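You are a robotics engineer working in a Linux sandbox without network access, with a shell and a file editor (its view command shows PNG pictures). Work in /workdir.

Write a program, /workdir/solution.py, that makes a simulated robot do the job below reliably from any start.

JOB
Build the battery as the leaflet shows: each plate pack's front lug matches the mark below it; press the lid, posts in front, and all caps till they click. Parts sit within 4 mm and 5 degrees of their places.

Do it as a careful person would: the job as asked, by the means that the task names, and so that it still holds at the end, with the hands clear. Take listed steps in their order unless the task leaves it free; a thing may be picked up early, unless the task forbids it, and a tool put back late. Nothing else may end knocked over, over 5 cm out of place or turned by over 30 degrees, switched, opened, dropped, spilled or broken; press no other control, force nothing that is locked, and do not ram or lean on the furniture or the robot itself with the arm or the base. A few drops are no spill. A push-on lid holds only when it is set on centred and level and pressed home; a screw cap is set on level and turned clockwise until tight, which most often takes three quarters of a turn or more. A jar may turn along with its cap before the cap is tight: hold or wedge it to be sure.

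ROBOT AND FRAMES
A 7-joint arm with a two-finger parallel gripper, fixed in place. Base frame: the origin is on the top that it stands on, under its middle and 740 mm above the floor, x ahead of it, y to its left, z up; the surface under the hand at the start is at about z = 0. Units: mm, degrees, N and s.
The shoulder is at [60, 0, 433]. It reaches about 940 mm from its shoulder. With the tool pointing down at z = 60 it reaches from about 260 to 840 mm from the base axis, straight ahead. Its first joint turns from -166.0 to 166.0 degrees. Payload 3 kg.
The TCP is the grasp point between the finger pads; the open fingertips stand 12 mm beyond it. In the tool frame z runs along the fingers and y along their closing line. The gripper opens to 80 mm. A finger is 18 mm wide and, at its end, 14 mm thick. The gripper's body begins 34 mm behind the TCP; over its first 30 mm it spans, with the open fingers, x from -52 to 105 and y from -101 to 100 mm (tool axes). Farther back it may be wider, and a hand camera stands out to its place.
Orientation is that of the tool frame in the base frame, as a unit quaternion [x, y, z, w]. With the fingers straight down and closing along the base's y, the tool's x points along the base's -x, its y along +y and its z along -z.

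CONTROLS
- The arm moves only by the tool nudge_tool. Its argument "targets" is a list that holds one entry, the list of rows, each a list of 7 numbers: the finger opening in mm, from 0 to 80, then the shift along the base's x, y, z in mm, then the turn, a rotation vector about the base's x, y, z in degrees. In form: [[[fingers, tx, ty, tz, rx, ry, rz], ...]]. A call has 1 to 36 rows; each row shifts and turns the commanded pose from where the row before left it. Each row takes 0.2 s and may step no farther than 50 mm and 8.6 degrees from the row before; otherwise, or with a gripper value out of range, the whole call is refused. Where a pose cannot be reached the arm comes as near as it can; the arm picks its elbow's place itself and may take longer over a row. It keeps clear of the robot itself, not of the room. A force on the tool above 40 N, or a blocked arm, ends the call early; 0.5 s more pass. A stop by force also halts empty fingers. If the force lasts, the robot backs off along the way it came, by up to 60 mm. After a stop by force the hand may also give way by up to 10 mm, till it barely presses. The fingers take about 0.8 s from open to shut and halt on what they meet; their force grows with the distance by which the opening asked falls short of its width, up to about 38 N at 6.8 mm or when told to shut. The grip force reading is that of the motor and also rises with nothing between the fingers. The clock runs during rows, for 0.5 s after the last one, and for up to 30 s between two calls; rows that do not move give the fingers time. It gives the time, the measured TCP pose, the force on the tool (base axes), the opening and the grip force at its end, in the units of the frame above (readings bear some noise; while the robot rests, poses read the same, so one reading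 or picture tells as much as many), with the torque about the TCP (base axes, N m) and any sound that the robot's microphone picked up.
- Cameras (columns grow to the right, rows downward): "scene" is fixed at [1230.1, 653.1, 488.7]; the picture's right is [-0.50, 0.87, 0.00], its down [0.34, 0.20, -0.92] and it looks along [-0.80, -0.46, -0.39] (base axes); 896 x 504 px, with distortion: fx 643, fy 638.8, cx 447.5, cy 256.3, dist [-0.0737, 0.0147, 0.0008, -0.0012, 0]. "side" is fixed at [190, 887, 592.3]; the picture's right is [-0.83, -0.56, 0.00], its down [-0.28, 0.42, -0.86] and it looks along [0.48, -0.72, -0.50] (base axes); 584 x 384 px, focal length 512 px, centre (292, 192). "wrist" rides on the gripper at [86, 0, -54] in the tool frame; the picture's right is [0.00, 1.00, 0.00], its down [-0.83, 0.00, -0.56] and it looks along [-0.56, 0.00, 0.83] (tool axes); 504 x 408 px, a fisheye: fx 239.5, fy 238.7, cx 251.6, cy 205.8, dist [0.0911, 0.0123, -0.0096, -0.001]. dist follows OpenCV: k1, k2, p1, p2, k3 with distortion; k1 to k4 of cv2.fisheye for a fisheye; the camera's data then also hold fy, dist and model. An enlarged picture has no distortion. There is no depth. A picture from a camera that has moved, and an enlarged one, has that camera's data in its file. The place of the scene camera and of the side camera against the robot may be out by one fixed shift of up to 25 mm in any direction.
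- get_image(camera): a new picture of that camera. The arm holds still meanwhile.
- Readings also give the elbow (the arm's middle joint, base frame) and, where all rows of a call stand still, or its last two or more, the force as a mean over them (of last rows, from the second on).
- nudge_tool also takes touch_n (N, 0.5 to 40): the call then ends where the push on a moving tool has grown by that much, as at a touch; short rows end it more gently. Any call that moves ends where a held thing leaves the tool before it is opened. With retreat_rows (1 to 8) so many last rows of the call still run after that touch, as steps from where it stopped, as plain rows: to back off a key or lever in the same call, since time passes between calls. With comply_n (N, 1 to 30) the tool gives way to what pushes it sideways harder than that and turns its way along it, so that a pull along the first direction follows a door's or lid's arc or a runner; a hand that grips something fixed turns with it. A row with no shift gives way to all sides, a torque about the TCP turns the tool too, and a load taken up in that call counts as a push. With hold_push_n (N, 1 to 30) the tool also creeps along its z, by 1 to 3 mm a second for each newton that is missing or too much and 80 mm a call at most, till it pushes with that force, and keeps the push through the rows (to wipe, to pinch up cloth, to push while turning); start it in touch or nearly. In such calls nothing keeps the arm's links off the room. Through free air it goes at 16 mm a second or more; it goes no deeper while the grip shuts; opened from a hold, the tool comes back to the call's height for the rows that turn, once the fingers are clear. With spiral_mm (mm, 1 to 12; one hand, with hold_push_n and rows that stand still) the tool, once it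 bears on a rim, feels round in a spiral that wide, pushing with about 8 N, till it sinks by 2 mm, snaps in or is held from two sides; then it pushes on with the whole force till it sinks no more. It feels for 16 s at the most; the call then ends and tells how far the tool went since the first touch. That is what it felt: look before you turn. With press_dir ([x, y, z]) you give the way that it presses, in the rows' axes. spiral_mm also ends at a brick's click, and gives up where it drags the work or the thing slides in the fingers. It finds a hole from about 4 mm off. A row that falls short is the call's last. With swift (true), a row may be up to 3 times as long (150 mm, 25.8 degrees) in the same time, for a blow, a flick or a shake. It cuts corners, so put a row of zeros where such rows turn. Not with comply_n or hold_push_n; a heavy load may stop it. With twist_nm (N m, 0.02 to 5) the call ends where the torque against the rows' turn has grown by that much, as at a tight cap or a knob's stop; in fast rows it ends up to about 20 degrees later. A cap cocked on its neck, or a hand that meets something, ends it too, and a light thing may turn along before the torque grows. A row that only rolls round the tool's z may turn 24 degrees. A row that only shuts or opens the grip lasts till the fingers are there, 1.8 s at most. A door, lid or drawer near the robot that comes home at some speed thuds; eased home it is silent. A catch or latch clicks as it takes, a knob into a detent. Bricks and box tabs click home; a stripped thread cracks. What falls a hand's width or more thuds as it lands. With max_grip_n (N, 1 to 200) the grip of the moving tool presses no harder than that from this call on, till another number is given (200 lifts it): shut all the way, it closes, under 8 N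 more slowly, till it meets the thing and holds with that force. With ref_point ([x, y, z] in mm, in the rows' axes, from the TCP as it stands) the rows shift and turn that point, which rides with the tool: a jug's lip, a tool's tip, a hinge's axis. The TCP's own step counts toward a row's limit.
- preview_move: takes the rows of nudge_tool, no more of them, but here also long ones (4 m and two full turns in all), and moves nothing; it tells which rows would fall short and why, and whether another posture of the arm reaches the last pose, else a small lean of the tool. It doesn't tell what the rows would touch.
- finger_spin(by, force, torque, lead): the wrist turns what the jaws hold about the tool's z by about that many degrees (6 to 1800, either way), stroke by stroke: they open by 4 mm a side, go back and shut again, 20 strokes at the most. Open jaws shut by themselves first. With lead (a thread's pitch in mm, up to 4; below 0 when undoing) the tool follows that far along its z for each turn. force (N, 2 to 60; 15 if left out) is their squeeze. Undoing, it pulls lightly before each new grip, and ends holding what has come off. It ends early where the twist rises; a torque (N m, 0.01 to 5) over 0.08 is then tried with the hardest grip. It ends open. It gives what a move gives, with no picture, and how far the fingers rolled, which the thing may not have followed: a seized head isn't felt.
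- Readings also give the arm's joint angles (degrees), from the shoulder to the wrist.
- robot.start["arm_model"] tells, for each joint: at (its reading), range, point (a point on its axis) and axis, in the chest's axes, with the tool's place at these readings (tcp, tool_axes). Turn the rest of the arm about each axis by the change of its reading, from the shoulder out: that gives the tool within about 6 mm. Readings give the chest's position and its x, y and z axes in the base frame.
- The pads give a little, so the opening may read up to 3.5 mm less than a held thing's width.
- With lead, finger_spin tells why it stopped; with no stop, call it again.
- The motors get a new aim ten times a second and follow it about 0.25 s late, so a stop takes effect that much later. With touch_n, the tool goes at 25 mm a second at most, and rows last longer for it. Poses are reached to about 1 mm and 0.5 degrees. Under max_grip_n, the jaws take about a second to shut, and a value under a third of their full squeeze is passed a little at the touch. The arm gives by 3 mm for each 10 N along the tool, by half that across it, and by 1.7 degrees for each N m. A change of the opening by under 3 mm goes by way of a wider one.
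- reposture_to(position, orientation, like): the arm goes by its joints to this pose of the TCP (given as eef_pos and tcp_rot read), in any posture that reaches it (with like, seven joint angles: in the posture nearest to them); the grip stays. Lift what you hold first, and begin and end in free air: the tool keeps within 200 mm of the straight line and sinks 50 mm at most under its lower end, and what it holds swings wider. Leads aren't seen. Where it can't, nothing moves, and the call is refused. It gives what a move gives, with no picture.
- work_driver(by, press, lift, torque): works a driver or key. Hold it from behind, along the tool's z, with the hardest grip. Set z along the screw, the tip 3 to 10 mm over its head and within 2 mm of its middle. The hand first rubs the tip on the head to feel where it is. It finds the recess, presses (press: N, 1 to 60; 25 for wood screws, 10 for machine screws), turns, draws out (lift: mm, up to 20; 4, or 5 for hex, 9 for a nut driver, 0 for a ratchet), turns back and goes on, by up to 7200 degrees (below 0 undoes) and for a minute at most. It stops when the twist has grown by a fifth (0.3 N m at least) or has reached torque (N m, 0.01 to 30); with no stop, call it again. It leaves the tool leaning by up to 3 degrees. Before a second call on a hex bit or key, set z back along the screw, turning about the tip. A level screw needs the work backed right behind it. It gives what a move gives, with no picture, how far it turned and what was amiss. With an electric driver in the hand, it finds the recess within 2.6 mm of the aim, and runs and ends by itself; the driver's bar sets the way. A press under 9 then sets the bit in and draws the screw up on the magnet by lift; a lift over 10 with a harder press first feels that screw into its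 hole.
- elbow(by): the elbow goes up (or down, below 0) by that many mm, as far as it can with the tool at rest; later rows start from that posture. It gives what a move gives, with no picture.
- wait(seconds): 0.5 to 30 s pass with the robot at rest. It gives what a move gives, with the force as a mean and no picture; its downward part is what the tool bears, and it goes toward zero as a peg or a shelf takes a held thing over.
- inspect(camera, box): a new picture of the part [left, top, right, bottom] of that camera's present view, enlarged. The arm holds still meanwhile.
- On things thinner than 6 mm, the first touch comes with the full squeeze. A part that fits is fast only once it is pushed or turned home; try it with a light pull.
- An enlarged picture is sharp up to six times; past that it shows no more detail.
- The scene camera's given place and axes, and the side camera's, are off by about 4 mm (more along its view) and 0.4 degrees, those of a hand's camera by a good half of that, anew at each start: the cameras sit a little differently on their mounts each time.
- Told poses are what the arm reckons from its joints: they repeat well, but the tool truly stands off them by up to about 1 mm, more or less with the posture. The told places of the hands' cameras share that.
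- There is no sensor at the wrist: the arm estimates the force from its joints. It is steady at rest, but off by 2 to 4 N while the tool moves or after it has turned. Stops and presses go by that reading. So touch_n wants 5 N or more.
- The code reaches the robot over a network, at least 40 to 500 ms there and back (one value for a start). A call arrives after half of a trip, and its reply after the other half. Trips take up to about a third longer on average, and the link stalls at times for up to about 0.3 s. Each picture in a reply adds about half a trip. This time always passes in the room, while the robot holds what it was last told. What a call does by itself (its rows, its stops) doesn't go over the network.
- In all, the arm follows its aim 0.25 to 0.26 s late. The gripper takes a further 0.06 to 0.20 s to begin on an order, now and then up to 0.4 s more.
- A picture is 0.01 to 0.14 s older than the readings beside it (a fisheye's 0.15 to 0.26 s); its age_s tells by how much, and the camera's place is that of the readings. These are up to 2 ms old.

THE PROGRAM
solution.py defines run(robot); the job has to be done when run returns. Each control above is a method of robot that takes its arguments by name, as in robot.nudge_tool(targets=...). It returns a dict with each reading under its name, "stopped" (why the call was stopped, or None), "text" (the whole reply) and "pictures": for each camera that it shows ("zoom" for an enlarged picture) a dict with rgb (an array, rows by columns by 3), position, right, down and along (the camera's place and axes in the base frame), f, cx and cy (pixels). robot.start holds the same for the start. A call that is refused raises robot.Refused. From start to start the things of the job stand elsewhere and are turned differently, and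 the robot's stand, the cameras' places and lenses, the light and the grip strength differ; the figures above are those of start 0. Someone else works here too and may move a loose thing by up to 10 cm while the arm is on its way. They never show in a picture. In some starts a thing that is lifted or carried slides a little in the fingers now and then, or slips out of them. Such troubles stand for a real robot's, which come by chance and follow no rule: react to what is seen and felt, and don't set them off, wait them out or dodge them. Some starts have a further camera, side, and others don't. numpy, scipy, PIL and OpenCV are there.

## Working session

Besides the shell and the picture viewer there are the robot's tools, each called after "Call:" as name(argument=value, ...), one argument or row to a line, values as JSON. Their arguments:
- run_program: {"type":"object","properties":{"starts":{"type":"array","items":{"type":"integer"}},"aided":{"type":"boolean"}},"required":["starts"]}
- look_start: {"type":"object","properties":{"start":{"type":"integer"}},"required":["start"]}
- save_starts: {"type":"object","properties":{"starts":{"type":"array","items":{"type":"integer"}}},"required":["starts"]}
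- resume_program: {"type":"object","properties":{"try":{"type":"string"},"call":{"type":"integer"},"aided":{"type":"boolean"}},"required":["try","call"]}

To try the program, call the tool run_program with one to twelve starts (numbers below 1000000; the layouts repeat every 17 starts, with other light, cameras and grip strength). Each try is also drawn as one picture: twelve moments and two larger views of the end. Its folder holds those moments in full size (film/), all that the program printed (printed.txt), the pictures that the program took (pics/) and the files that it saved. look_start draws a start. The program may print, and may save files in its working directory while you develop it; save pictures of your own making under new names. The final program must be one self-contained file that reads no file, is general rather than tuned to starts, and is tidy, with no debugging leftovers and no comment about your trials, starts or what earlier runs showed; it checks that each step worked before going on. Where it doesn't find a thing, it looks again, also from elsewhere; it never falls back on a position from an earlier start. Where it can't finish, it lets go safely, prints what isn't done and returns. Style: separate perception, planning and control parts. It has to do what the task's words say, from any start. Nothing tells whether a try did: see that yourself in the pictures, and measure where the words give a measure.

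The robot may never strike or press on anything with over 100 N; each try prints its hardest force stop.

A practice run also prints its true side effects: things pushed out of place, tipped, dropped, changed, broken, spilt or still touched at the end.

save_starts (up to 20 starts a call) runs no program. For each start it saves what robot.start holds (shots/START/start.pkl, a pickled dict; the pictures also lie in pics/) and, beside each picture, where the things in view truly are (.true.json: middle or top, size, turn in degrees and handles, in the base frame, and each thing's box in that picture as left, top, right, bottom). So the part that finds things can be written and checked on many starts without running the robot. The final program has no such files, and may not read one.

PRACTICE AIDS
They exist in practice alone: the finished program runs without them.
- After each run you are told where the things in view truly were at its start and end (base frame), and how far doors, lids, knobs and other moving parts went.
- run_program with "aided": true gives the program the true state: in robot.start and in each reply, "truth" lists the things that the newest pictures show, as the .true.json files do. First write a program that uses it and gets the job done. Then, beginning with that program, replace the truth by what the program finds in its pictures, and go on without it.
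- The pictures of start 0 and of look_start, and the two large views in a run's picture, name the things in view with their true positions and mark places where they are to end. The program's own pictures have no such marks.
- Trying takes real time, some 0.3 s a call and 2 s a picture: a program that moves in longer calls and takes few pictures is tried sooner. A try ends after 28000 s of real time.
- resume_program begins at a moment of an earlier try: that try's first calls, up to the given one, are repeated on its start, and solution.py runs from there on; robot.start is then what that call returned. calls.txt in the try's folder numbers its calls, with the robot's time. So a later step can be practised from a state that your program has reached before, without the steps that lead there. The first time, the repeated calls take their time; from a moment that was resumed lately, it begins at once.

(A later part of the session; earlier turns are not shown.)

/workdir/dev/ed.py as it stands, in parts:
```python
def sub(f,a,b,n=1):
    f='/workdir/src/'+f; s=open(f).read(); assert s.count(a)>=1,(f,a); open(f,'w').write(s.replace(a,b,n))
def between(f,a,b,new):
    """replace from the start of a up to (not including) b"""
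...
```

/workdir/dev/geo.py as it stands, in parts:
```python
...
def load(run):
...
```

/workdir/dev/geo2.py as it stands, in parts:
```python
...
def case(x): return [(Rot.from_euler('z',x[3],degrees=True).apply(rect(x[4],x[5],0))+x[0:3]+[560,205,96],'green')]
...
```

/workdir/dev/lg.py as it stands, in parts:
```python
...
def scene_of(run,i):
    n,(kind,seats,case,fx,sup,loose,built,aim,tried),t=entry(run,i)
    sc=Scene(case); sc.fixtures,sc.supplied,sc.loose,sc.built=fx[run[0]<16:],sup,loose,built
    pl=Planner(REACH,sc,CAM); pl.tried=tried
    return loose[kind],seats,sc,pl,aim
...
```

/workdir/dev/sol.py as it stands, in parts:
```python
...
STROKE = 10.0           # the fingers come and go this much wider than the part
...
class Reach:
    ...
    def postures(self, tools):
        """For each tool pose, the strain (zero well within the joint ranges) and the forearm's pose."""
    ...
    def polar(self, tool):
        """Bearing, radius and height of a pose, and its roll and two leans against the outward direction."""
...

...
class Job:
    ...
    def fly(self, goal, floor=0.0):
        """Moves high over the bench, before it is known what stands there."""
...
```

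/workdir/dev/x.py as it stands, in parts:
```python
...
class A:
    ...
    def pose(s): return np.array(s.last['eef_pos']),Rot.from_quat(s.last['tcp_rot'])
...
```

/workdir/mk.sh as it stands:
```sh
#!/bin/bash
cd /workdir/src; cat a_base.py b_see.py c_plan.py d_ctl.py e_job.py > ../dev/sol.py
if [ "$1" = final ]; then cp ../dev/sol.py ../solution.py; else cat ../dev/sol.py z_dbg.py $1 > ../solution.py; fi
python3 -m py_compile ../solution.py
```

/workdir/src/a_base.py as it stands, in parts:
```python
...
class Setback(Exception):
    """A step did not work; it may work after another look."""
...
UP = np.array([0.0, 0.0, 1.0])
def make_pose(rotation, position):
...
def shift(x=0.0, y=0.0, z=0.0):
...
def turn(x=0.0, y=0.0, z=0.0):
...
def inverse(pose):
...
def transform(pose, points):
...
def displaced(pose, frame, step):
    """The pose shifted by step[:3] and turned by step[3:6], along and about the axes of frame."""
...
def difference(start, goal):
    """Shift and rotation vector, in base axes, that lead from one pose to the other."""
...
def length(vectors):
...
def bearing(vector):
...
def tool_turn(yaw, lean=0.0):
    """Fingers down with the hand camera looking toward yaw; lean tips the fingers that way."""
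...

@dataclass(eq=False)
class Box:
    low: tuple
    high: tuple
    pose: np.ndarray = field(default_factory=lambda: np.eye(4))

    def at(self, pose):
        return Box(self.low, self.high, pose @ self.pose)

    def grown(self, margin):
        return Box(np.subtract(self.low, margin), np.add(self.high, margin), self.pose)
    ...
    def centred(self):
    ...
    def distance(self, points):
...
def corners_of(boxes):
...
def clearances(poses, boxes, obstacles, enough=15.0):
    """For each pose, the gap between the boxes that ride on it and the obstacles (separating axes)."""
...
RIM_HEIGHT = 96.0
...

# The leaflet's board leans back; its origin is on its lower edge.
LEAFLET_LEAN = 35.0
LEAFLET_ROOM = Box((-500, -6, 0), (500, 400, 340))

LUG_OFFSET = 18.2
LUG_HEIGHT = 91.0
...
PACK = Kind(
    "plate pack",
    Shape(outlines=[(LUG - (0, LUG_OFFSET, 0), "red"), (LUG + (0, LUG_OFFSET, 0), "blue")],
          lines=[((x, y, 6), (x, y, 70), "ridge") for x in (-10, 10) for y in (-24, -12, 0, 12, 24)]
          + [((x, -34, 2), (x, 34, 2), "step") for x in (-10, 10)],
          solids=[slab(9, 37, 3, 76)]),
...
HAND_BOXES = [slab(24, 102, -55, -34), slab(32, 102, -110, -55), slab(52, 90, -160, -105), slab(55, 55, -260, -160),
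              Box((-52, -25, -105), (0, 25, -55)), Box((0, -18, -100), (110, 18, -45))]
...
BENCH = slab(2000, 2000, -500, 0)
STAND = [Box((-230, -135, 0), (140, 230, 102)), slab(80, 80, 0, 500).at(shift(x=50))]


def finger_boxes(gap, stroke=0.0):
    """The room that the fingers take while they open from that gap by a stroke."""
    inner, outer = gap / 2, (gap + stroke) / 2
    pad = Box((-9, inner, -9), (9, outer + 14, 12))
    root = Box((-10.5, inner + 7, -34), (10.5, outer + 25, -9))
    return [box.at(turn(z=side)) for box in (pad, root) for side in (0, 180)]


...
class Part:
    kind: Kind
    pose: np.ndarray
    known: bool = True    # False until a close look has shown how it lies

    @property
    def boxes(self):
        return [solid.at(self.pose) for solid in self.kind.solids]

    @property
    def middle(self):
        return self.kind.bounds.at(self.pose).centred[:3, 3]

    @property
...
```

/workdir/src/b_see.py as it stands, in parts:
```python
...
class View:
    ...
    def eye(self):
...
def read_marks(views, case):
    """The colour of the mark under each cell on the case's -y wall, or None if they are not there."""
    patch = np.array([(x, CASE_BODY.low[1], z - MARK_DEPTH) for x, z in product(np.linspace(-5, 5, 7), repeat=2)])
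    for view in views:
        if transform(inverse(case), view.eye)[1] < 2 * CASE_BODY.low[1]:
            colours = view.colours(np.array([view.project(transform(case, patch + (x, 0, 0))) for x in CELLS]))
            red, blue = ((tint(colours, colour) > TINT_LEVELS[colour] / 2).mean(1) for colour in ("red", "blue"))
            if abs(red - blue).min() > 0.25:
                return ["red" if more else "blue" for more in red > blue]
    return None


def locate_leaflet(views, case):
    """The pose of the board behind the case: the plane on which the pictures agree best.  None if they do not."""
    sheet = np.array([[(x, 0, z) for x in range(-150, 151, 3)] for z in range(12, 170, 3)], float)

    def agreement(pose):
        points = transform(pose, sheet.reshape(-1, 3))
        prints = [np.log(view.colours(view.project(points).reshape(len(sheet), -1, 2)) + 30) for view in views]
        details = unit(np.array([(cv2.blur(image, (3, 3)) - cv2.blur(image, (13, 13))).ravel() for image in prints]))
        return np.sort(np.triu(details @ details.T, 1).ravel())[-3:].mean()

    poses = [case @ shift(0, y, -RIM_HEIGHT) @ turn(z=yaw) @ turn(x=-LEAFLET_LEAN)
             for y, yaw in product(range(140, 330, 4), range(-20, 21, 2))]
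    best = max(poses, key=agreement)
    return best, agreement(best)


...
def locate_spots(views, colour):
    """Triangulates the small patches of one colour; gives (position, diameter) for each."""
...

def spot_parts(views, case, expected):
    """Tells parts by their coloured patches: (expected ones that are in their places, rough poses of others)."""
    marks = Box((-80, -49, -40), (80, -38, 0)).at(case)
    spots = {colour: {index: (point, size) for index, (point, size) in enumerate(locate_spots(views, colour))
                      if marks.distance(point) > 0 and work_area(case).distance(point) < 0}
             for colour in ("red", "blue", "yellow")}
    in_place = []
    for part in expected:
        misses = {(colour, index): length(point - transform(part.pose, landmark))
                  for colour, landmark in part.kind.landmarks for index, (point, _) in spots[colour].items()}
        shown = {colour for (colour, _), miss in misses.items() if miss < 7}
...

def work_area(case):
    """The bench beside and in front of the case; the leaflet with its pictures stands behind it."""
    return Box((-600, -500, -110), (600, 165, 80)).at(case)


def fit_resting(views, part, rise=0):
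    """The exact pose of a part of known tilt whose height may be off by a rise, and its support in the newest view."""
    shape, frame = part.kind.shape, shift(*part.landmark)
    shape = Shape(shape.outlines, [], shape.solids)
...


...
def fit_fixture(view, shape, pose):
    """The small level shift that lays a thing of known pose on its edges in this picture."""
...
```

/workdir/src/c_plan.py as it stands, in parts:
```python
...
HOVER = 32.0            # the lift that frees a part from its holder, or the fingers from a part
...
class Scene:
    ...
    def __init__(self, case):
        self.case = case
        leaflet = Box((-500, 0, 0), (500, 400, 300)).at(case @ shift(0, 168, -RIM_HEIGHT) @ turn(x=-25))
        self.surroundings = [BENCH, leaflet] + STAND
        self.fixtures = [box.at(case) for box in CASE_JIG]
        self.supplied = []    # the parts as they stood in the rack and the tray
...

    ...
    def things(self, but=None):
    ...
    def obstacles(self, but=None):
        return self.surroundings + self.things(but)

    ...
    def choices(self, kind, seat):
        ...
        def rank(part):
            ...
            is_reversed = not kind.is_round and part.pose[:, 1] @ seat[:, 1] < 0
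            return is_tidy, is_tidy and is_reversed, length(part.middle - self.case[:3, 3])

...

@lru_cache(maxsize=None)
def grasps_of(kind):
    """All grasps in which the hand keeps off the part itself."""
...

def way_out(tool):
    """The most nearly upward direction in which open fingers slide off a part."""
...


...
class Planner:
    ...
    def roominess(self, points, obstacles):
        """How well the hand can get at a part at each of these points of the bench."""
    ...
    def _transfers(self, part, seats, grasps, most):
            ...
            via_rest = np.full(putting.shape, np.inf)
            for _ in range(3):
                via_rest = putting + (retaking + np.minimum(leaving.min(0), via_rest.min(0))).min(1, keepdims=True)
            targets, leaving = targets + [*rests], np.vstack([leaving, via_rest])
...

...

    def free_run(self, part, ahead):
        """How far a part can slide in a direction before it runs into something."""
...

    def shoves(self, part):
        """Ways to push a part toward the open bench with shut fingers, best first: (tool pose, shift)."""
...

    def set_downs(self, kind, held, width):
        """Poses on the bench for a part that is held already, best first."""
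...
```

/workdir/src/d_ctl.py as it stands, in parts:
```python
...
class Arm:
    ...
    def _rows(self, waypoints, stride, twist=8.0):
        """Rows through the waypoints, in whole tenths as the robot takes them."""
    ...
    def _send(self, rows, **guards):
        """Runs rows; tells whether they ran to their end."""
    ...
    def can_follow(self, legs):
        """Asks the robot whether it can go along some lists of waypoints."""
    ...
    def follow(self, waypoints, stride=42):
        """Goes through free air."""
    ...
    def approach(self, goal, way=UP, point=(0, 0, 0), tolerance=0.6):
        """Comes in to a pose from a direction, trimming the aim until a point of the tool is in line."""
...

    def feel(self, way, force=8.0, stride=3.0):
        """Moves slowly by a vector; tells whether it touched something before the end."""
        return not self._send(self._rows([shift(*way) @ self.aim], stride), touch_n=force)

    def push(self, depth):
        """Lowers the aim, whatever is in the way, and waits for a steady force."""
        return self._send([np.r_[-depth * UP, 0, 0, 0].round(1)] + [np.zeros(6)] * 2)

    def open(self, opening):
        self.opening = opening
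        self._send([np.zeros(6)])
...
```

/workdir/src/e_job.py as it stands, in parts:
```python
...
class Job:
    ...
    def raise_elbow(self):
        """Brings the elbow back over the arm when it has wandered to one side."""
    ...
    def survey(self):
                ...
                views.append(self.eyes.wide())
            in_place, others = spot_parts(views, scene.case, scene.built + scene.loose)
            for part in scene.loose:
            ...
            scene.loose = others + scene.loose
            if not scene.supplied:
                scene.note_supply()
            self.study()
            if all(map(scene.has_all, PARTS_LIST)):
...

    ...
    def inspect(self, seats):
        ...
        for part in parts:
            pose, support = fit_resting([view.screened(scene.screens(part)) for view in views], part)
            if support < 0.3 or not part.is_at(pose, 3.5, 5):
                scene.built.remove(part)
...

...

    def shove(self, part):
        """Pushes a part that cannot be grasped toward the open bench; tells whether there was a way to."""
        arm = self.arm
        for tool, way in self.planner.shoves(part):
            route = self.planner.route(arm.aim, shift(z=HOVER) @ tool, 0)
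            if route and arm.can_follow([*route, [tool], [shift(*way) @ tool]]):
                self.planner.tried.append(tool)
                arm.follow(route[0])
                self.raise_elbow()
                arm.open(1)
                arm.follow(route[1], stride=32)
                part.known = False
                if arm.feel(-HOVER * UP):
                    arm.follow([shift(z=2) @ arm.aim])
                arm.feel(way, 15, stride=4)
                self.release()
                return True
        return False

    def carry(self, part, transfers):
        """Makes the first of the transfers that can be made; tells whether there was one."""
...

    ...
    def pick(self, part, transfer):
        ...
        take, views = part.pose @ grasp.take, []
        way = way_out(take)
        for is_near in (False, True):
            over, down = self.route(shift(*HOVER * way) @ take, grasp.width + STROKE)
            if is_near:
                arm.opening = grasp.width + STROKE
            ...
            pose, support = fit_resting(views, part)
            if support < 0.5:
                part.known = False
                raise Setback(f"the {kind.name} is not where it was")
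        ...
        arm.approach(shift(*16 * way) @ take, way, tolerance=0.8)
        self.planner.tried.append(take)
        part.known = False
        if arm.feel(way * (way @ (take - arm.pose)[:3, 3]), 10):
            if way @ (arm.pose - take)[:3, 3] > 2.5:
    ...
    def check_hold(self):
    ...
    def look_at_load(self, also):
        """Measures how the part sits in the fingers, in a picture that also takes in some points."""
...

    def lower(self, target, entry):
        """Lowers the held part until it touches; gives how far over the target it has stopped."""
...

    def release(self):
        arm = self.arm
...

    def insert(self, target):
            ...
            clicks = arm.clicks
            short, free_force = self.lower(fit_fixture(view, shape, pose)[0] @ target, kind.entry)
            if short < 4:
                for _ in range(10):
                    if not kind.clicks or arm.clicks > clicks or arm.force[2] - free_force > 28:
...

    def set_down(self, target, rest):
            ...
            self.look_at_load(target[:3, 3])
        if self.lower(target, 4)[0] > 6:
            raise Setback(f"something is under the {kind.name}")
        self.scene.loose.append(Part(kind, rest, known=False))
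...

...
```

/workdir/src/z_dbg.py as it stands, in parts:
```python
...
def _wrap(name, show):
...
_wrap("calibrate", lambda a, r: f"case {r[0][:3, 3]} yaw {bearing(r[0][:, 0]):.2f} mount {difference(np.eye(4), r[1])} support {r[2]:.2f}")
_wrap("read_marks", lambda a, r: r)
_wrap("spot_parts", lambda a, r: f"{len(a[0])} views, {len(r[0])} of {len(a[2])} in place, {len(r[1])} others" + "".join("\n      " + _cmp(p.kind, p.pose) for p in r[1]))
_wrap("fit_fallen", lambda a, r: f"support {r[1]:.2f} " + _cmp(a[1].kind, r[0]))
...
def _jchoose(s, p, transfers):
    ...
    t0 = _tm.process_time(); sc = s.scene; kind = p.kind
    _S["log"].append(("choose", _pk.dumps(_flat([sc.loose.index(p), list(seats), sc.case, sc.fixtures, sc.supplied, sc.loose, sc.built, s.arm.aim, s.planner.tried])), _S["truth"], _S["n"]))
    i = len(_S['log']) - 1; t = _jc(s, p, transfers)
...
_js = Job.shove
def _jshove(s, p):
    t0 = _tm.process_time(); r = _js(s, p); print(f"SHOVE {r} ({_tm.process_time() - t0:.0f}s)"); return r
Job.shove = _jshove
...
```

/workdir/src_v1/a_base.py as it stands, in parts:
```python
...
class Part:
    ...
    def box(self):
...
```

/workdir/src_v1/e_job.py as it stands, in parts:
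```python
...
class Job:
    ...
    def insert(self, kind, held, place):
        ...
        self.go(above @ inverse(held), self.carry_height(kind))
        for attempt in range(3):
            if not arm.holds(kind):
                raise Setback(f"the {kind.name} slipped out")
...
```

```bash
cd /workdir; cat > dev/e8.py <<'EOF'
from ed import *
sub('b_see.py','''the plane on which the pictures agree best.  None if they do not."""''','''the plane on which the pictures agree, or else the nearest it may be."""''')
sub('b_see.py','''    poses = [case @ shift(0, y, -RIM_HEIGHT) @ turn(z=yaw) @ turn(x=-LEAFLET_LEAN)
             for y, yaw in product(range(140, 330, 4), range(-20, 21, 2))]
    best = max(poses, key=agreement)
    return best, agreement(best)
''','''    best = max((leaflet_pose(case, *place) for place in product(range(140, 330, 4), range(-20, 21, 2))), key=agreement)
    return best if agreement(best) > 0.4 else leaflet_pose(case)
''')
between('a_base.py',"# The leaflet's board",'LUG_OFFSET = ','')
sub('a_base.py','''STAND = [Box''','''LEAFLET_ROOM = Box((-380, -5, 0), (380, 400, 340))
STAND = [Box''')
sub('a_base.py','''def finger_boxes''','''def leaflet_pose(case, distance=160, yaw=0):
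    """The lower edge of the leaflet's board, which leans back at some distance behind the case."""
    return case @ shift(0, distance, -RIM_HEIGHT) @ turn(z=yaw) @ turn(x=-35)


def finger_boxes''')
sub('b_see.py','def spot_parts(views, case, expected):','def spot_parts(views, case, leaflet, expected):')
between('b_see.py','    marks = Box((-80','             for colour in ("red"','''    work_area = Box((-600, -500, -110), (600, 260, 80)).at(case)
    printed = Box((-80, -49, -40), (80, -38, 0)).at(case), LEAFLET_ROOM.grown(3).at(leaflet)
    spots = {colour: {index: (point, size) for index, (point, size) in enumerate(locate_spots(views, colour))
                      if work_area.distance(point) < 0 and all(box.distance(point) > 0 for box in printed)}
''')
between('b_see.py','def work_area','def fit_resting','')
f='c_plan.py'
between(f,'        leaflet = Box(','        self.fixtures =','''        self.leaflet = leaflet_pose(case)
''')
sub(f,'return self.surroundings + self.things(but)','return [BENCH, LEAFLET_ROOM.at(self.leaflet)] + STAND + self.things(but)')
sub(f,'return is_tidy, is_tidy and','return part.failures // 2, is_tidy, is_tidy and')
sub('a_base.py','''has shown how it lies
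''','''has shown how it lies
    failures: int = 0     # how often picking it up has gone wrong
''')
sub(f,'''@lru_cache(maxsize=None)''','''@dataclass(eq=False)
class Shove:
    """A move of a part over the bench with shut fingers, which push its side or press on its top."""
    tool: np.ndarray
    shifts: np.ndarray
    presses: bool
    outcome: np.ndarray   # the pose in which the part should end


@lru_cache(maxsize=None)''')
between(f,'    def free_run','    def set_downs','''    def set_downs''')
sub(f,'    def set_downs    def set_downs','    def set_downs')
s=open('/workdir/src/'+f).read().rstrip()+'''

    # ---- Shoves ----

    def free_steps(self, part, poses):
        """How many of these poses a part can slide through before it runs into something."""
        near = [box for box in self.scene.obstacles(part) if box.distance(poses[:, :3, 3]).min() < 120]
        gaps = np.array([clearances(poses, [solid], [box]) for solid, box in product(part.kind.solids, near)])
        return np.append((gaps > np.minimum(gaps[:, :1], 0) - 3.5).all(0), False).argmin()

    def crampedness(self, part, motions):
        """How far the hand would reach into things in grasping a part from above, after each of its motions."""
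        pinch = part.pose @ part.kind.pinches[0].frame
        hand = np.vstack([box.points(34) for box in HAND_BOXES if box.high[2] > -100])
        points = np.array([[transform(motion @ shift(*pinch[:3, 3]) @ tool_turn(bearing(pinch[:, 1]) + side, lean), hand)
                            for side, lean in product((-90, 90), (-30, 0, 25))] for motion in motions])
        near = [box for box in self.scene.obstacles(part) if box.distance(points[:, :, ::15]).min() < 50]
        return np.sqrt(sum(np.maximum(14 - box.distance(points), 0) ** 2 for box in near + [BENCH]).sum(2)).min(1)

    def shoves(self, part):
        """Ways to move a part to where the hand has room for it, best first."""
        obstacles, body = self.scene.obstacles(part), part.boxes[0]
        centre, corners = body.centred[:3, 3], corners_of(part.boxes)
        yaws = bearing(self.scene.case[:, 0]) + np.arange(0, 360, 15)
        inside = np.array([tool_turn(yaw, lean) for yaw, lean in product(yaws, (0, 15, -15, -35))])
        tips = corners_of(finger_boxes(0)) @ inside[:, 2, :3].T
        inside[:, :3, 3] = centre - 8 * inside[:, :3, 2]
        inside[:, 2, 3] = min(corners[:, 2].min() + 8, centre[2] - 2) - tips.min(0)
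        face_yaw = bearing(min(part.pose[:3, :3].T, key=lambda axis: abs(axis[2])))
        strokes = [*product(face_yaw + np.arange(0, 360, 90), (0, -0.45, 0.45, -0.85, 0.85), [False])]
        if np.ptp(corners[:, 2]) < 50 and not part.kind.is_round:
            strokes += product(yaws, [0], [True])
        options = []
        for yaw, share, presses in strokes:
            ahead, aside = turn(z=yaw)[:3, :2].T
            lever = share * ((corners - centre) @ aside * np.sign(share)).max()
            tools = shift(*lever * aside) @ inside
            while (touches := clearances(tools, finger_boxes(0), part.boxes) < 3).any():
                tools[touches, :3, 3] += 2 * (UP if presses else -ahead)
            motions = pushed_motions(body, ahead, lever)
            motions = motions[:self.free_steps(part, motions @ part.pose)]
            finger = tools[:, :, 3].mean(0)
            shifts = (motions @ finger - finger)[:, :3]
            costs = self.costs([shift(*way) for way in shifts], tools, np.zeros(len(tools)), obstacles, stroke=0)
            costs = np.maximum.accumulate(costs)
            totals = (costs.min(1) / 2 + self.crampedness(part, motions)
                      - self.roominess((motions @ np.append(centre, 1))[:, :3], obstacles) / 8)
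            options += [(totals[end], Shove(tools[costs[end].argmin()], shifts[1:end + 1] + 4 * ahead * (not presses), presses,
                                            motions[end] @ part.pose)) for end in range(2, len(totals)) if totals[end] < np.inf]
        return [shove for _, shove in sorted(options, key=lambda option: option[0])[:20]]


'''
open('/workdir/src/'+f,'w').write(s)
sub(f,'def way_out(tool):','''def pushed_motions(body, ahead, lever):
    """How a box that rests on its corners slides and turns, in 10 mm steps of a push that passes left of its middle."""
    middle = shift(*body.centred[:3, 3])
    base = length(transform(inverse(middle), body.points())[:, :2]).max()
    rate = 10 / (base ** 2 + lever ** 2)
    step = displaced(np.eye(4), middle, (*rate * base ** 2 * ahead, 0, 0, -np.degrees(rate * lever)))
    return np.array([np.linalg.matrix_power(step, count) for count in range(14)])


def way_out(tool):''')
f='d_ctl.py'
between(f,'    def feel','    def push','''    def feel(self, way, force=8.0, stride=3.0):
        """Moves slowly by a vector, or through several; tells whether it touched something before the end."""
        return not self._send(self._rows([shift(*vector) @ self.aim for vector in np.atleast_2d(way)], stride), touch_n=force)

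    def search(self, width=4, force=10):
        """Feels round in a spiral until what it holds sinks into a hole."""
        self._send([np.zeros(6)] * 3, hold_push_n=force, spiral_mm=width, press_dir=[0, 0, -1])
        self.aim = make_pose(self.aim[:3, :3], self.pose[:3, 3])

''')
f='e_job.py'
between(f,'    def shove','    def carry','''    def shove(self, part):
        """Moves a part that cannot be grasped toward a roomier place; tells whether there was a way to."""
        arm = self.arm
        for shove in self.planner.shoves(part):
            route = self.planner.route(arm.aim, shift(z=HOVER) @ shove.tool, 0)
            if route and arm.can_follow([*route, [shove.tool], [shift(*shove.shifts[-1]) @ shove.tool]]):
                self.planner.tried.append(shove.tool)
                arm.follow(route[0])
                self.raise_elbow()
                arm.open(1)
                arm.follow(route[1], stride=32)
                part.pose, part.known = shove.outcome, False
                if arm.feel(-(HOVER + 10 * shove.presses) * UP):
                    arm.push(8 if shove.presses else -2)
                arm.feel(shove.shifts, 16, stride=4)
                self.release()
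                return True
        return False

''')
sub(f,'''            in_place, others = spot_parts(views, scene.case, scene''','''            if not scene.supplied:
                scene.leaflet = locate_leaflet(views, scene.case)
            in_place, others = spot_parts(views, scene.case, scene.leaflet, scene''')
sub(f,'for view in views], part)\n            if support < 0.3','for view in views], part, rise=3)\n            if support < 0.3')
sub(f,'''        way = way_out(take)
        for is_near''','''        way = way_out(take)
        self.planner.tried.append(take)
        part.failures += 1
        for is_near''')
sub(f,'''            if support < 0.5:
                part.known = False''','''            if support < (0.5 if is_near else 0.3):
                part.known = False''')
sub(f,'''        self.planner.tried.append(take)
        part.known = False
        if arm.feel(way''','''        part.known = False
        if arm.feel(way''')
between(f,'    def lower','    def release','''    def height_over(self, target):
        self.check_hold()
        return (self.arm.pose @ self.load.pose - target)[2, 3]

    def lower(self, target, entry):
        """Lowers the held part toward a target until it touches; gives the force that it had in free air."""
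        arm, held = self.arm, self.load.pose
        tool = target @ inverse(held)
        if clearances(tool[None], HAND_BOXES, self.scene.obstacles())[0] <= 0:
            raise Setback(f"the {self.load.kind.name} has turned too far in the fingers")
        arm.follow([shift(z=arm.aim[2, 3] - tool[2, 3]) @ tool], stride=15)
        arm.approach(shift(z=entry + 4) @ tool, point=held[:3, 3])
        free_force = arm.force[2]
        arm.feel(-(entry + 7) * UP)
        return free_force

''')
between(f,'            short, free_force = ','                for _ in range(10)','''            seat = fit_fixture(view, shape, pose)[0] @ target
            free_force = self.lower(seat, kind.entry)
            if self.height_over(seat) > 4 and (kind.is_round or attempt > 0):
                arm.search()
                arm.feel(-(self.height_over(seat) + 2) * UP)
            if self.height_over(seat) < 4:
''')
sub(f,'''        for _ in range(3):
            view = self.look_at_load(slab''','''        for attempt in range(3):
            view = self.look_at_load(slab''')
sub(f,'''        if self.lower(target, 4)[0] > 6:''','''        self.lower(target, 4)
        if self.height_over(target) > 6:''')
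sub('z_dbg.py','of {len(a[2])} in place','of {len(a[3])} in place')
sub('z_dbg.py','s.arm.aim, s.planner.tried]','s.arm.aim, s.planner.tried, sc.leaflet]')
sub('z_dbg.py','_wrap("read_marks"','_wrap("locate_leaflet", lambda a, r: difference(a[1] @ turn(x=-35), r).round())\n_wrap("read_marks"')
sub('z_dbg.py','''r = _js(s, p); print(f"SHOVE {r} (''','''p0 = Part(p.kind, p.pose); r = _js(s, p); print(f"SHOVE {r} by {((p.middle - p0.middle) @ s.scene.case[:3, :3]).round()} turn {difference(p0.pose, p.pose)[5]:.0f} (''')
EOF
cd dev; python3 e8.py; cd ..; ./mk.sh x2.py; cd dev
sed -i 's/n,(kind,seats,case,fx,sup,loose,built,aim,tried),t=entry(run,i)/n,(kind,seats,case,fx,sup,loose,built,aim,tried,*lf),t=entry(run,i)/; s/    pl=Planner(REACH,sc,CAM); pl.tried=tried/    if lf: sc.leaflet=lf[0]\n    pl=Planner(REACH,sc,CAM); pl.tried=tried/' lg.py
i=$(grep -m1 -o "CHOSE\[[0-9]*" ../runs/016_start8/printed.txt | tr -dc 0-9)
cat > t2.py <<EOF
from lg import *
import time
p,seats,sc,pl,aim=scene_of((16,8),$i)
C=sc.case@shift(z=-96)
packs=sorted([q for q in sc.loose if q.kind is PACK],key=lambda q:transform(inverse(C),q.middle)[0])
p=packs[2]
G=grasps_of(PACK); takes=np.array([g.take for g in G]); W=np.array([g.width for g in G])
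rng=np.random.default_rng(int(sys.argv[1]))
def st(): return f"({transform(inverse(C),p.middle)[:2].round()} {bearing((inverse(C)@p.pose)[:,2]):.0f})"
for trial in range(int(sys.argv[2])):
    L=rng.choice([168,190,215,240]); sc.leaflet=leaflet_pose(sc.case,L); obs=sc.obstacles(p); pl.tried=[]
    while True:
        p.pose=C@shift(rng.uniform(-130,160),rng.uniform(-60,150),10.1)@turn(z=rng.uniform(0,360))@turn(y=90)@shift(z=-50.6)
        if clearances(p.pose[None],[s.grown(-1) for s in PACK.solids],obs)[0]>0 and not np.isfinite(pl.costs([p.pose],takes,W,obs).min()): break
    out=[L,st()]; t0=time.time()
    for k in range(6):
        S=pl.shoves(p)
        if not S: out.append('STUCK'); break
        pl.tried.append(S[0].tool); p.pose=S[0].outcome; out.append('PD'[S[0].presses]+st())
        if np.isfinite(pl.costs([p.pose],takes,W,obs).min()): out.append('OK'); break
    print(*out,round((time.time()-t0)/(k+1)),flush=True)
EOF
(python3 t2.py 1 9 > o1.txt 2>&1 &) ; python3 t2.py 2 9; sleep 20; cat o1.txt
```

```text
240 ([-47. 131.] -14) P([-31. 165.] -41) OK 8
190 ([ 13. 132.] -95) D([-97. 132.] -95) D([-97. 112.] -95) D([-97. 132.] -95) D([-97. 112.] -95) D([-97. 132.] -95) D([-97. 112.] -95) 6
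190 ([-77. 108.] -139) D([-135.  123.] -139) P([-148.  116.] -148) D([-148.  -14.] -148) OK 7
240 ([-87. 134.] -127) D([-66. 155.] -127) OK 7
190 ([ 88. 114.] -63) D([-42. 114.] -63) D([-59. 124.] -63) D([-39. 124.] -63) D([-119.  124.] -63) OK 6
168 ([ 61. 106.] 14) D([61. 76.] 14) D([32. 68.] 14) D([61. 76.] 14) P([79. 79.] 8) D([59. 79.] 8) D([30. 71.] 8) 6
190 ([ 75. 101.] -165) P([104. 109.] -165) P([124. 114.] -165) STUCK 7
168 ([-83. 104.] -144) D([-132.   91.] -144) D([-163.  -25.] -144) D([-158.  -44.] -144) D([ -66. -136.] -144) OK 6
190 ([ 21. 121.] -50) D([-59. 121.] -50) D([-129.  121.] -50) OK 4
190 ([ 48. 133.] 14) D([58. 94.] 14) OK 9
215 ([ 56. 119.] -147) D([ 66. 136.] -147) D([ 80. 122.] -147) P([105. 139.] -147) OK 9
240 ([ -5. 122.] -132) D([ 47. 152.] -132) OK 9
190 ([-44. 101.] -171) D([-104.  101.] -171) D([-104.   81.] -171) D([-99. 101.] -171) D([-99.  81.] -171) D([-99. 101.] -171) P([-96.  81.] -171) 7
240 ([ 46. 109.] -133) D([ 46. 149.] -133) D([ -3. 162.] -133) OK 7
168 ([ 19. 106.] -1) D([71. 76.] -1) P([91. 76.] -1) P([111.  76.] -1) P([131.  76.] -1) STUCK 9
168 ([  4. 117.] 164) D([-56.  82.] 164) P([-60.  63.] 179) OK 6
190 ([ 60. 132.] 128) D([-50. 132.] 128) D([-55. 113.] 128) OK 5
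215 ([-23. 114.] -17) D([-113.  114.] -17) OK 5
```

```bash
cd /workdir/dev; head -7 t2.py > t5.py; cat >> t5.py <<'EOF'
for L,x,y,yaw in ((190,13,132,-95),(190,-104,101,-171),(190,-42,114,-63),(168,19,106,-1)):
    sc.leaflet=leaflet_pose(sc.case,L); obs=sc.obstacles(p)
    p.pose=C@shift(x,y,10.1)@turn(z=yaw)@turn(y=90)@shift(z=-50.6)
    T=p.pose@takes; m=np.flatnonzero(T[:,2,2]<-.35); rows=[]
    for i in m:
        if clearances(T[i][None],finger_boxes(W[i],STROKE),obs)[0]>.4:
            g=np.array([[clearances(T[i][None],[b],[o])[0] for o in obs] for b in HAND_BOXES]); k=np.unravel_index(g.argmin(),g.shape)
            rows.append((round(g.min(),1),int(k[0]),int(k[1]),W[i],G[i].point,REACH.polar(T[i])[3:].round(),REACH.postures(T[i][None])[0][0].round()))
    print(L,x,y,yaw,len(rows),'leans',sorted({round(length(r[5][1:])) for r in rows}))
    for r in sorted(rows,key=lambda r:-r[0])[:3]: print('   ',*r)
EOF
python3 t5.py
```

```text
190 13 132 -95 173 leans [0, 7, 8, 15, 22, 29, 30, 37, 38, 45, 46, 52, 53, 60]
    2.5 4 4 9.4 [  0.  -18.2  93. ] [72.  7. -2.] 2.0
    2.2 4 4 9.4 [  0.  -18.2  93. ] [72.  7. -2.] 2.0
    2.1 5 1 45.8 [ 0.  0. 95.] [71. 14. -5.] 2.0
190 -104 101 -171 0 leans []
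190 -42 114 -63 32 leans [0, 7, 15, 23]
    -0.0 0 4 9.4 [ 0.  18.2 93. ] [104.   0.   0.] 3.0
    -0.0 0 4 9.4 [ 0.  18.2 93. ] [104.   0.   0.] 3.0
    -0.0 0 4 9.4 [ 0.  18.2 93. ] [103.   0.   0.] 3.0
168 19 106 -1 124 leans [0, 7, 15, 16, 23, 30, 38, 45, 52, 60, 67]
    -0.0 0 4 9.4 [  0.  -18.2  93. ] [164.   0.   0.] 4.0
    -0.0 0 4 9.4 [  0.  -18.2  93. ] [164.   0.   0.] 4.0
    -0.0 0 4 9.4 [  0.  -18.2  93. ] [164.   0.   0.] 4.0
```

```bash
cd /workdir; cat > src/x1.py <<'EOF'

def _run(robot):
    job = Job(robot); arm = job.arm
    arm.open(30)
    for yaw, back, zs in ((90, 64, (58, 50, 40, 30, 16)), (-90, 125, (58, 50, 40, 16))):
        job.fly(shift(560, 161.5 - back, 70) @ tool_turn(yaw), 230)
        for z in zs:
            T = shift(560, 161.5 - back, z) @ tool_turn(yaw)
            arm.follow([T], 15)
            t = arm.feel(np.array([0, back - (22 if z < 36 else 12), 0.]), 6, stride=2)
            print("EXT", yaw, "depth", 96 - z, t, round(161.5 - arm.pose[1, 3], 1))
            arm.follow([T], 15)
    job.fly(shift(560, 161.5, 300) @ tool_turn(0), 230)
EOF
./mk.sh x1.py
```

```text
(no output)
```

Call:
run_program(
  starts=[8],
  aided=true,
)

```text
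start 8: the program ran to its end; ended at 89 s after 34 calls; force stops 0; side effects: none; picture: runs/021_start8/film.png
truly, at the start (base frame, mm): plate pack middle [835.0, 105.0, 57.0], turned 180.0 degrees; plate pack middle [785.0, 105.0, 57.0], turned 180.0 degrees; plate pack middle [735.0, 105.0, 57.0], turned 180.0 degrees; plate pack middle [385.0, 105.0, 57.0], turned 0.0 degrees; plate pack middle [335.0, 105.0, 57.0], turned 0.0 degrees; plate pack middle [285.0, 105.0, 57.0], turned 0.0 degrees; battery lid middle [762.0, 355.0, 22.0], turned 116.0 degrees; vent cap middle [335.0, 260.0, 21.0], turned 180.0 degrees; vent cap middle [295.0, 260.0, 21.0], turned 180.0 degrees; vent cap middle [255.0, 260.0, 21.0], turned 180.0 degrees; vent cap middle [335.0, 220.0, 21.0], turned 180.0 degrees; vent cap middle [295.0, 220.0, 21.0], turned 180.0 degrees; vent cap middle [255.0, 220.0, 21.0], turned 180.0 degrees; plus post cap middle [426.0, 213.0, 10.0], turned 30.0 degrees; leaflet middle [540.0, -146.0, 133.0], turned -177.0 degrees
truly, at the end (base frame, mm): plate pack middle [835.0, 105.0, 57.0], turned 180.0 degrees; plate pack middle [785.0, 105.0, 57.0], turned 180.0 degrees; plate pack middle [735.0, 105.0, 57.0], turned 180.0 degrees; plate pack middle [385.0, 105.0, 57.0], turned 0.0 degrees; plate pack middle [335.0, 105.0, 57.0], turned 0.0 degrees; plate pack middle [285.0, 105.0, 57.0], turned 0.0 degrees; battery lid middle [762.0, 355.0, 22.0], turned 116.0 degrees; vent cap middle [335.0, 260.0, 21.0], turned 180.0 degrees; vent cap middle [295.0, 260.0, 21.0], turned 180.0 degrees; vent cap middle [255.0, 260.0, 21.0], turned 180.0 degrees; vent cap middle [335.0, 220.0, 21.0], turned 180.0 degrees; vent cap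 middle [295.0, 220.0, 21.0], turned 180.0 degrees; vent cap middle [255.0, 220.0, 21.0], turned 180.0 degrees; plus post cap middle [426.0, 213.0, 10.0], turned 30.0 degrees; battery case middle [560.0, 205.0, 52.0], turned -180.0 degrees; leaflet middle [540.0, -146.0, 133.0], turned -177.0 degrees
```

```bash
cd /workdir; grep -E "EXT|CRASH|setback" runs/021*/printed.txt
```

```text
EXT 90 depth 38 True 17.2
EXT 90 depth 46 True 49.7
EXT 90 depth 56 True 51.7
EXT 90 depth 66 True 51.4
EXT 90 depth 80 True 51.6
EXT -90 depth 38 True 17.4
EXT -90 depth 46 True 18.6
EXT -90 depth 56 True 96.6
EXT -90 depth 80 True 105.3
```

```bash
cd /workdir; cat > src/x1.py <<'EOF'

def _run(robot):
    job = Job(robot); arm = job.arm
    arm.open(30)
    def probe(name, yaw, x, d, zs, way):
        job.fly(shift(x, 248.5 + d, 70) @ tool_turn(yaw), 200)
        for z in zs:
            T = shift(x, 248.5 + d, z) @ tool_turn(yaw)
            arm.follow([T], 15)
            t = arm.feel(np.array(way, float), 6, stride=2)
            print("EXT", name, "depth", 96 - z, t, "d", round(arm.pose[1, 3] - 248.5, 1), "beside", round(abs(arm.pose[0, 3] - 560) - 75.2, 1))
            arm.follow([T], 15)
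    probe("bump side a", -90, 560 - 135, 44, (50, 30), (60, 0, 0))
    probe("body back", -90, 560 - 125, 45, (52, 42, 30), (0, -30, 0))
    probe("bump side b", -90, 560 + 125, 44, (50, 36), (-50, 0, 0))
    probe("end", 0, 560, 115, (58, 52, 42, 30), (0, -40, 0))
    probe("cam side", 90, 560 - 135, 50, (42, 34, 20), (60, 0, 0))
    probe("body front", 90, 560 - 125, 45, (52, 42, 30), (0, -30, 0))
    job.fly(shift(560, 261.5, 300) @ tool_turn(0), 230)
EOF
./mk.sh x1.py
```

```text
(no output)
```

Call:
run_program(
  starts=[8],
  aided=true,
)

```text
start 8: the program ran to its end; ended at 147 s after 59 calls; force stops 0; side effects: none; picture: runs/022_start8/film.png
truly, at the start (base frame, mm): plate pack middle [835.0, 105.0, 57.0], turned 180.0 degrees; plate pack middle [785.0, 105.0, 57.0], turned 180.0 degrees; plate pack middle [735.0, 105.0, 57.0], turned 180.0 degrees; plate pack middle [385.0, 105.0, 57.0], turned 0.0 degrees; plate pack middle [335.0, 105.0, 57.0], turned 0.0 degrees; plate pack middle [285.0, 105.0, 57.0], turned 0.0 degrees; battery lid middle [762.0, 355.0, 22.0], turned 116.0 degrees; vent cap middle [335.0, 260.0, 21.0], turned 180.0 degrees; vent cap middle [295.0, 260.0, 21.0], turned 180.0 degrees; vent cap middle [255.0, 260.0, 21.0], turned 180.0 degrees; vent cap middle [335.0, 220.0, 21.0], turned 180.0 degrees; vent cap middle [295.0, 220.0, 21.0], turned 180.0 degrees; vent cap middle [255.0, 220.0, 21.0], turned 180.0 degrees; plus post cap middle [426.0, 213.0, 10.0], turned 30.0 degrees; leaflet middle [540.0, -146.0, 133.0], turned -177.0 degrees
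truly, at the end (base frame, mm): plate pack middle [835.0, 105.0, 57.0], turned 180.0 degrees; plate pack middle [785.0, 105.0, 57.0], turned 180.0 degrees; plate pack middle [735.0, 105.0, 57.0], turned 180.0 degrees; plate pack middle [385.0, 105.0, 57.0], turned 0.0 degrees; plate pack middle [335.0, 105.0, 57.0], turned 0.0 degrees; plate pack middle [285.0, 105.0, 57.0], turned 0.0 degrees; battery lid middle [762.0, 355.0, 22.0], turned 116.0 degrees; vent cap middle [335.0, 260.0, 21.0], turned 180.0 degrees; vent cap middle [295.0, 260.0, 21.0], turned 180.0 degrees; vent cap middle [255.0, 260.0, 21.0], turned 180.0 degrees; vent cap middle [335.0, 220.0, 21.0], turned 180.0 degrees; vent cap middle [295.0, 220.0, 21.0], turned 180.0 degrees; vent cap middle [255.0, 220.0, 21.0], turned 180.0 degrees; plus post cap middle [426.0, 213.0, 10.0], turned 30.0 degrees; battery case middle [560.0, 205.0, 52.0], turned -180.0 degrees
```

```bash
cd /workdir; grep -E "EXT|CRASH|setback" runs/022*/printed.txt
```

```text
EXT bump side a depth 46 True d 43.3 beside 14.3
EXT bump side a depth 66 True d 44.2 beside 14.0
EXT body back depth 44 False d 16.5 beside 50.0
EXT body back depth 54 True d 17.1 beside 50.1
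EXT body back depth 66 False d 16.5 beside 49.7
EXT bump side b depth 46 True d 43.8 beside 14.9
EXT bump side b depth 60 True d 44.2 beside 15.7
EXT end depth 38 True d 93.9 beside -74.7
EXT end depth 44 True d 98.0 beside -74.2
EXT end depth 54 True d 99.2 beside -74.6
EXT end depth 66 True d 99.2 beside -74.4
EXT cam side depth 54 True d 50.0 beside 9.3
EXT cam side depth 62 True d 49.6 beside 9.3
EXT cam side depth 76 True d 49.5 beside 9.3
EXT body front depth 44 False d 16.2 beside 49.1
EXT body front depth 54 True d 17.9 beside 48.6
EXT body front depth 66 True d 18.6 beside 49.0
```

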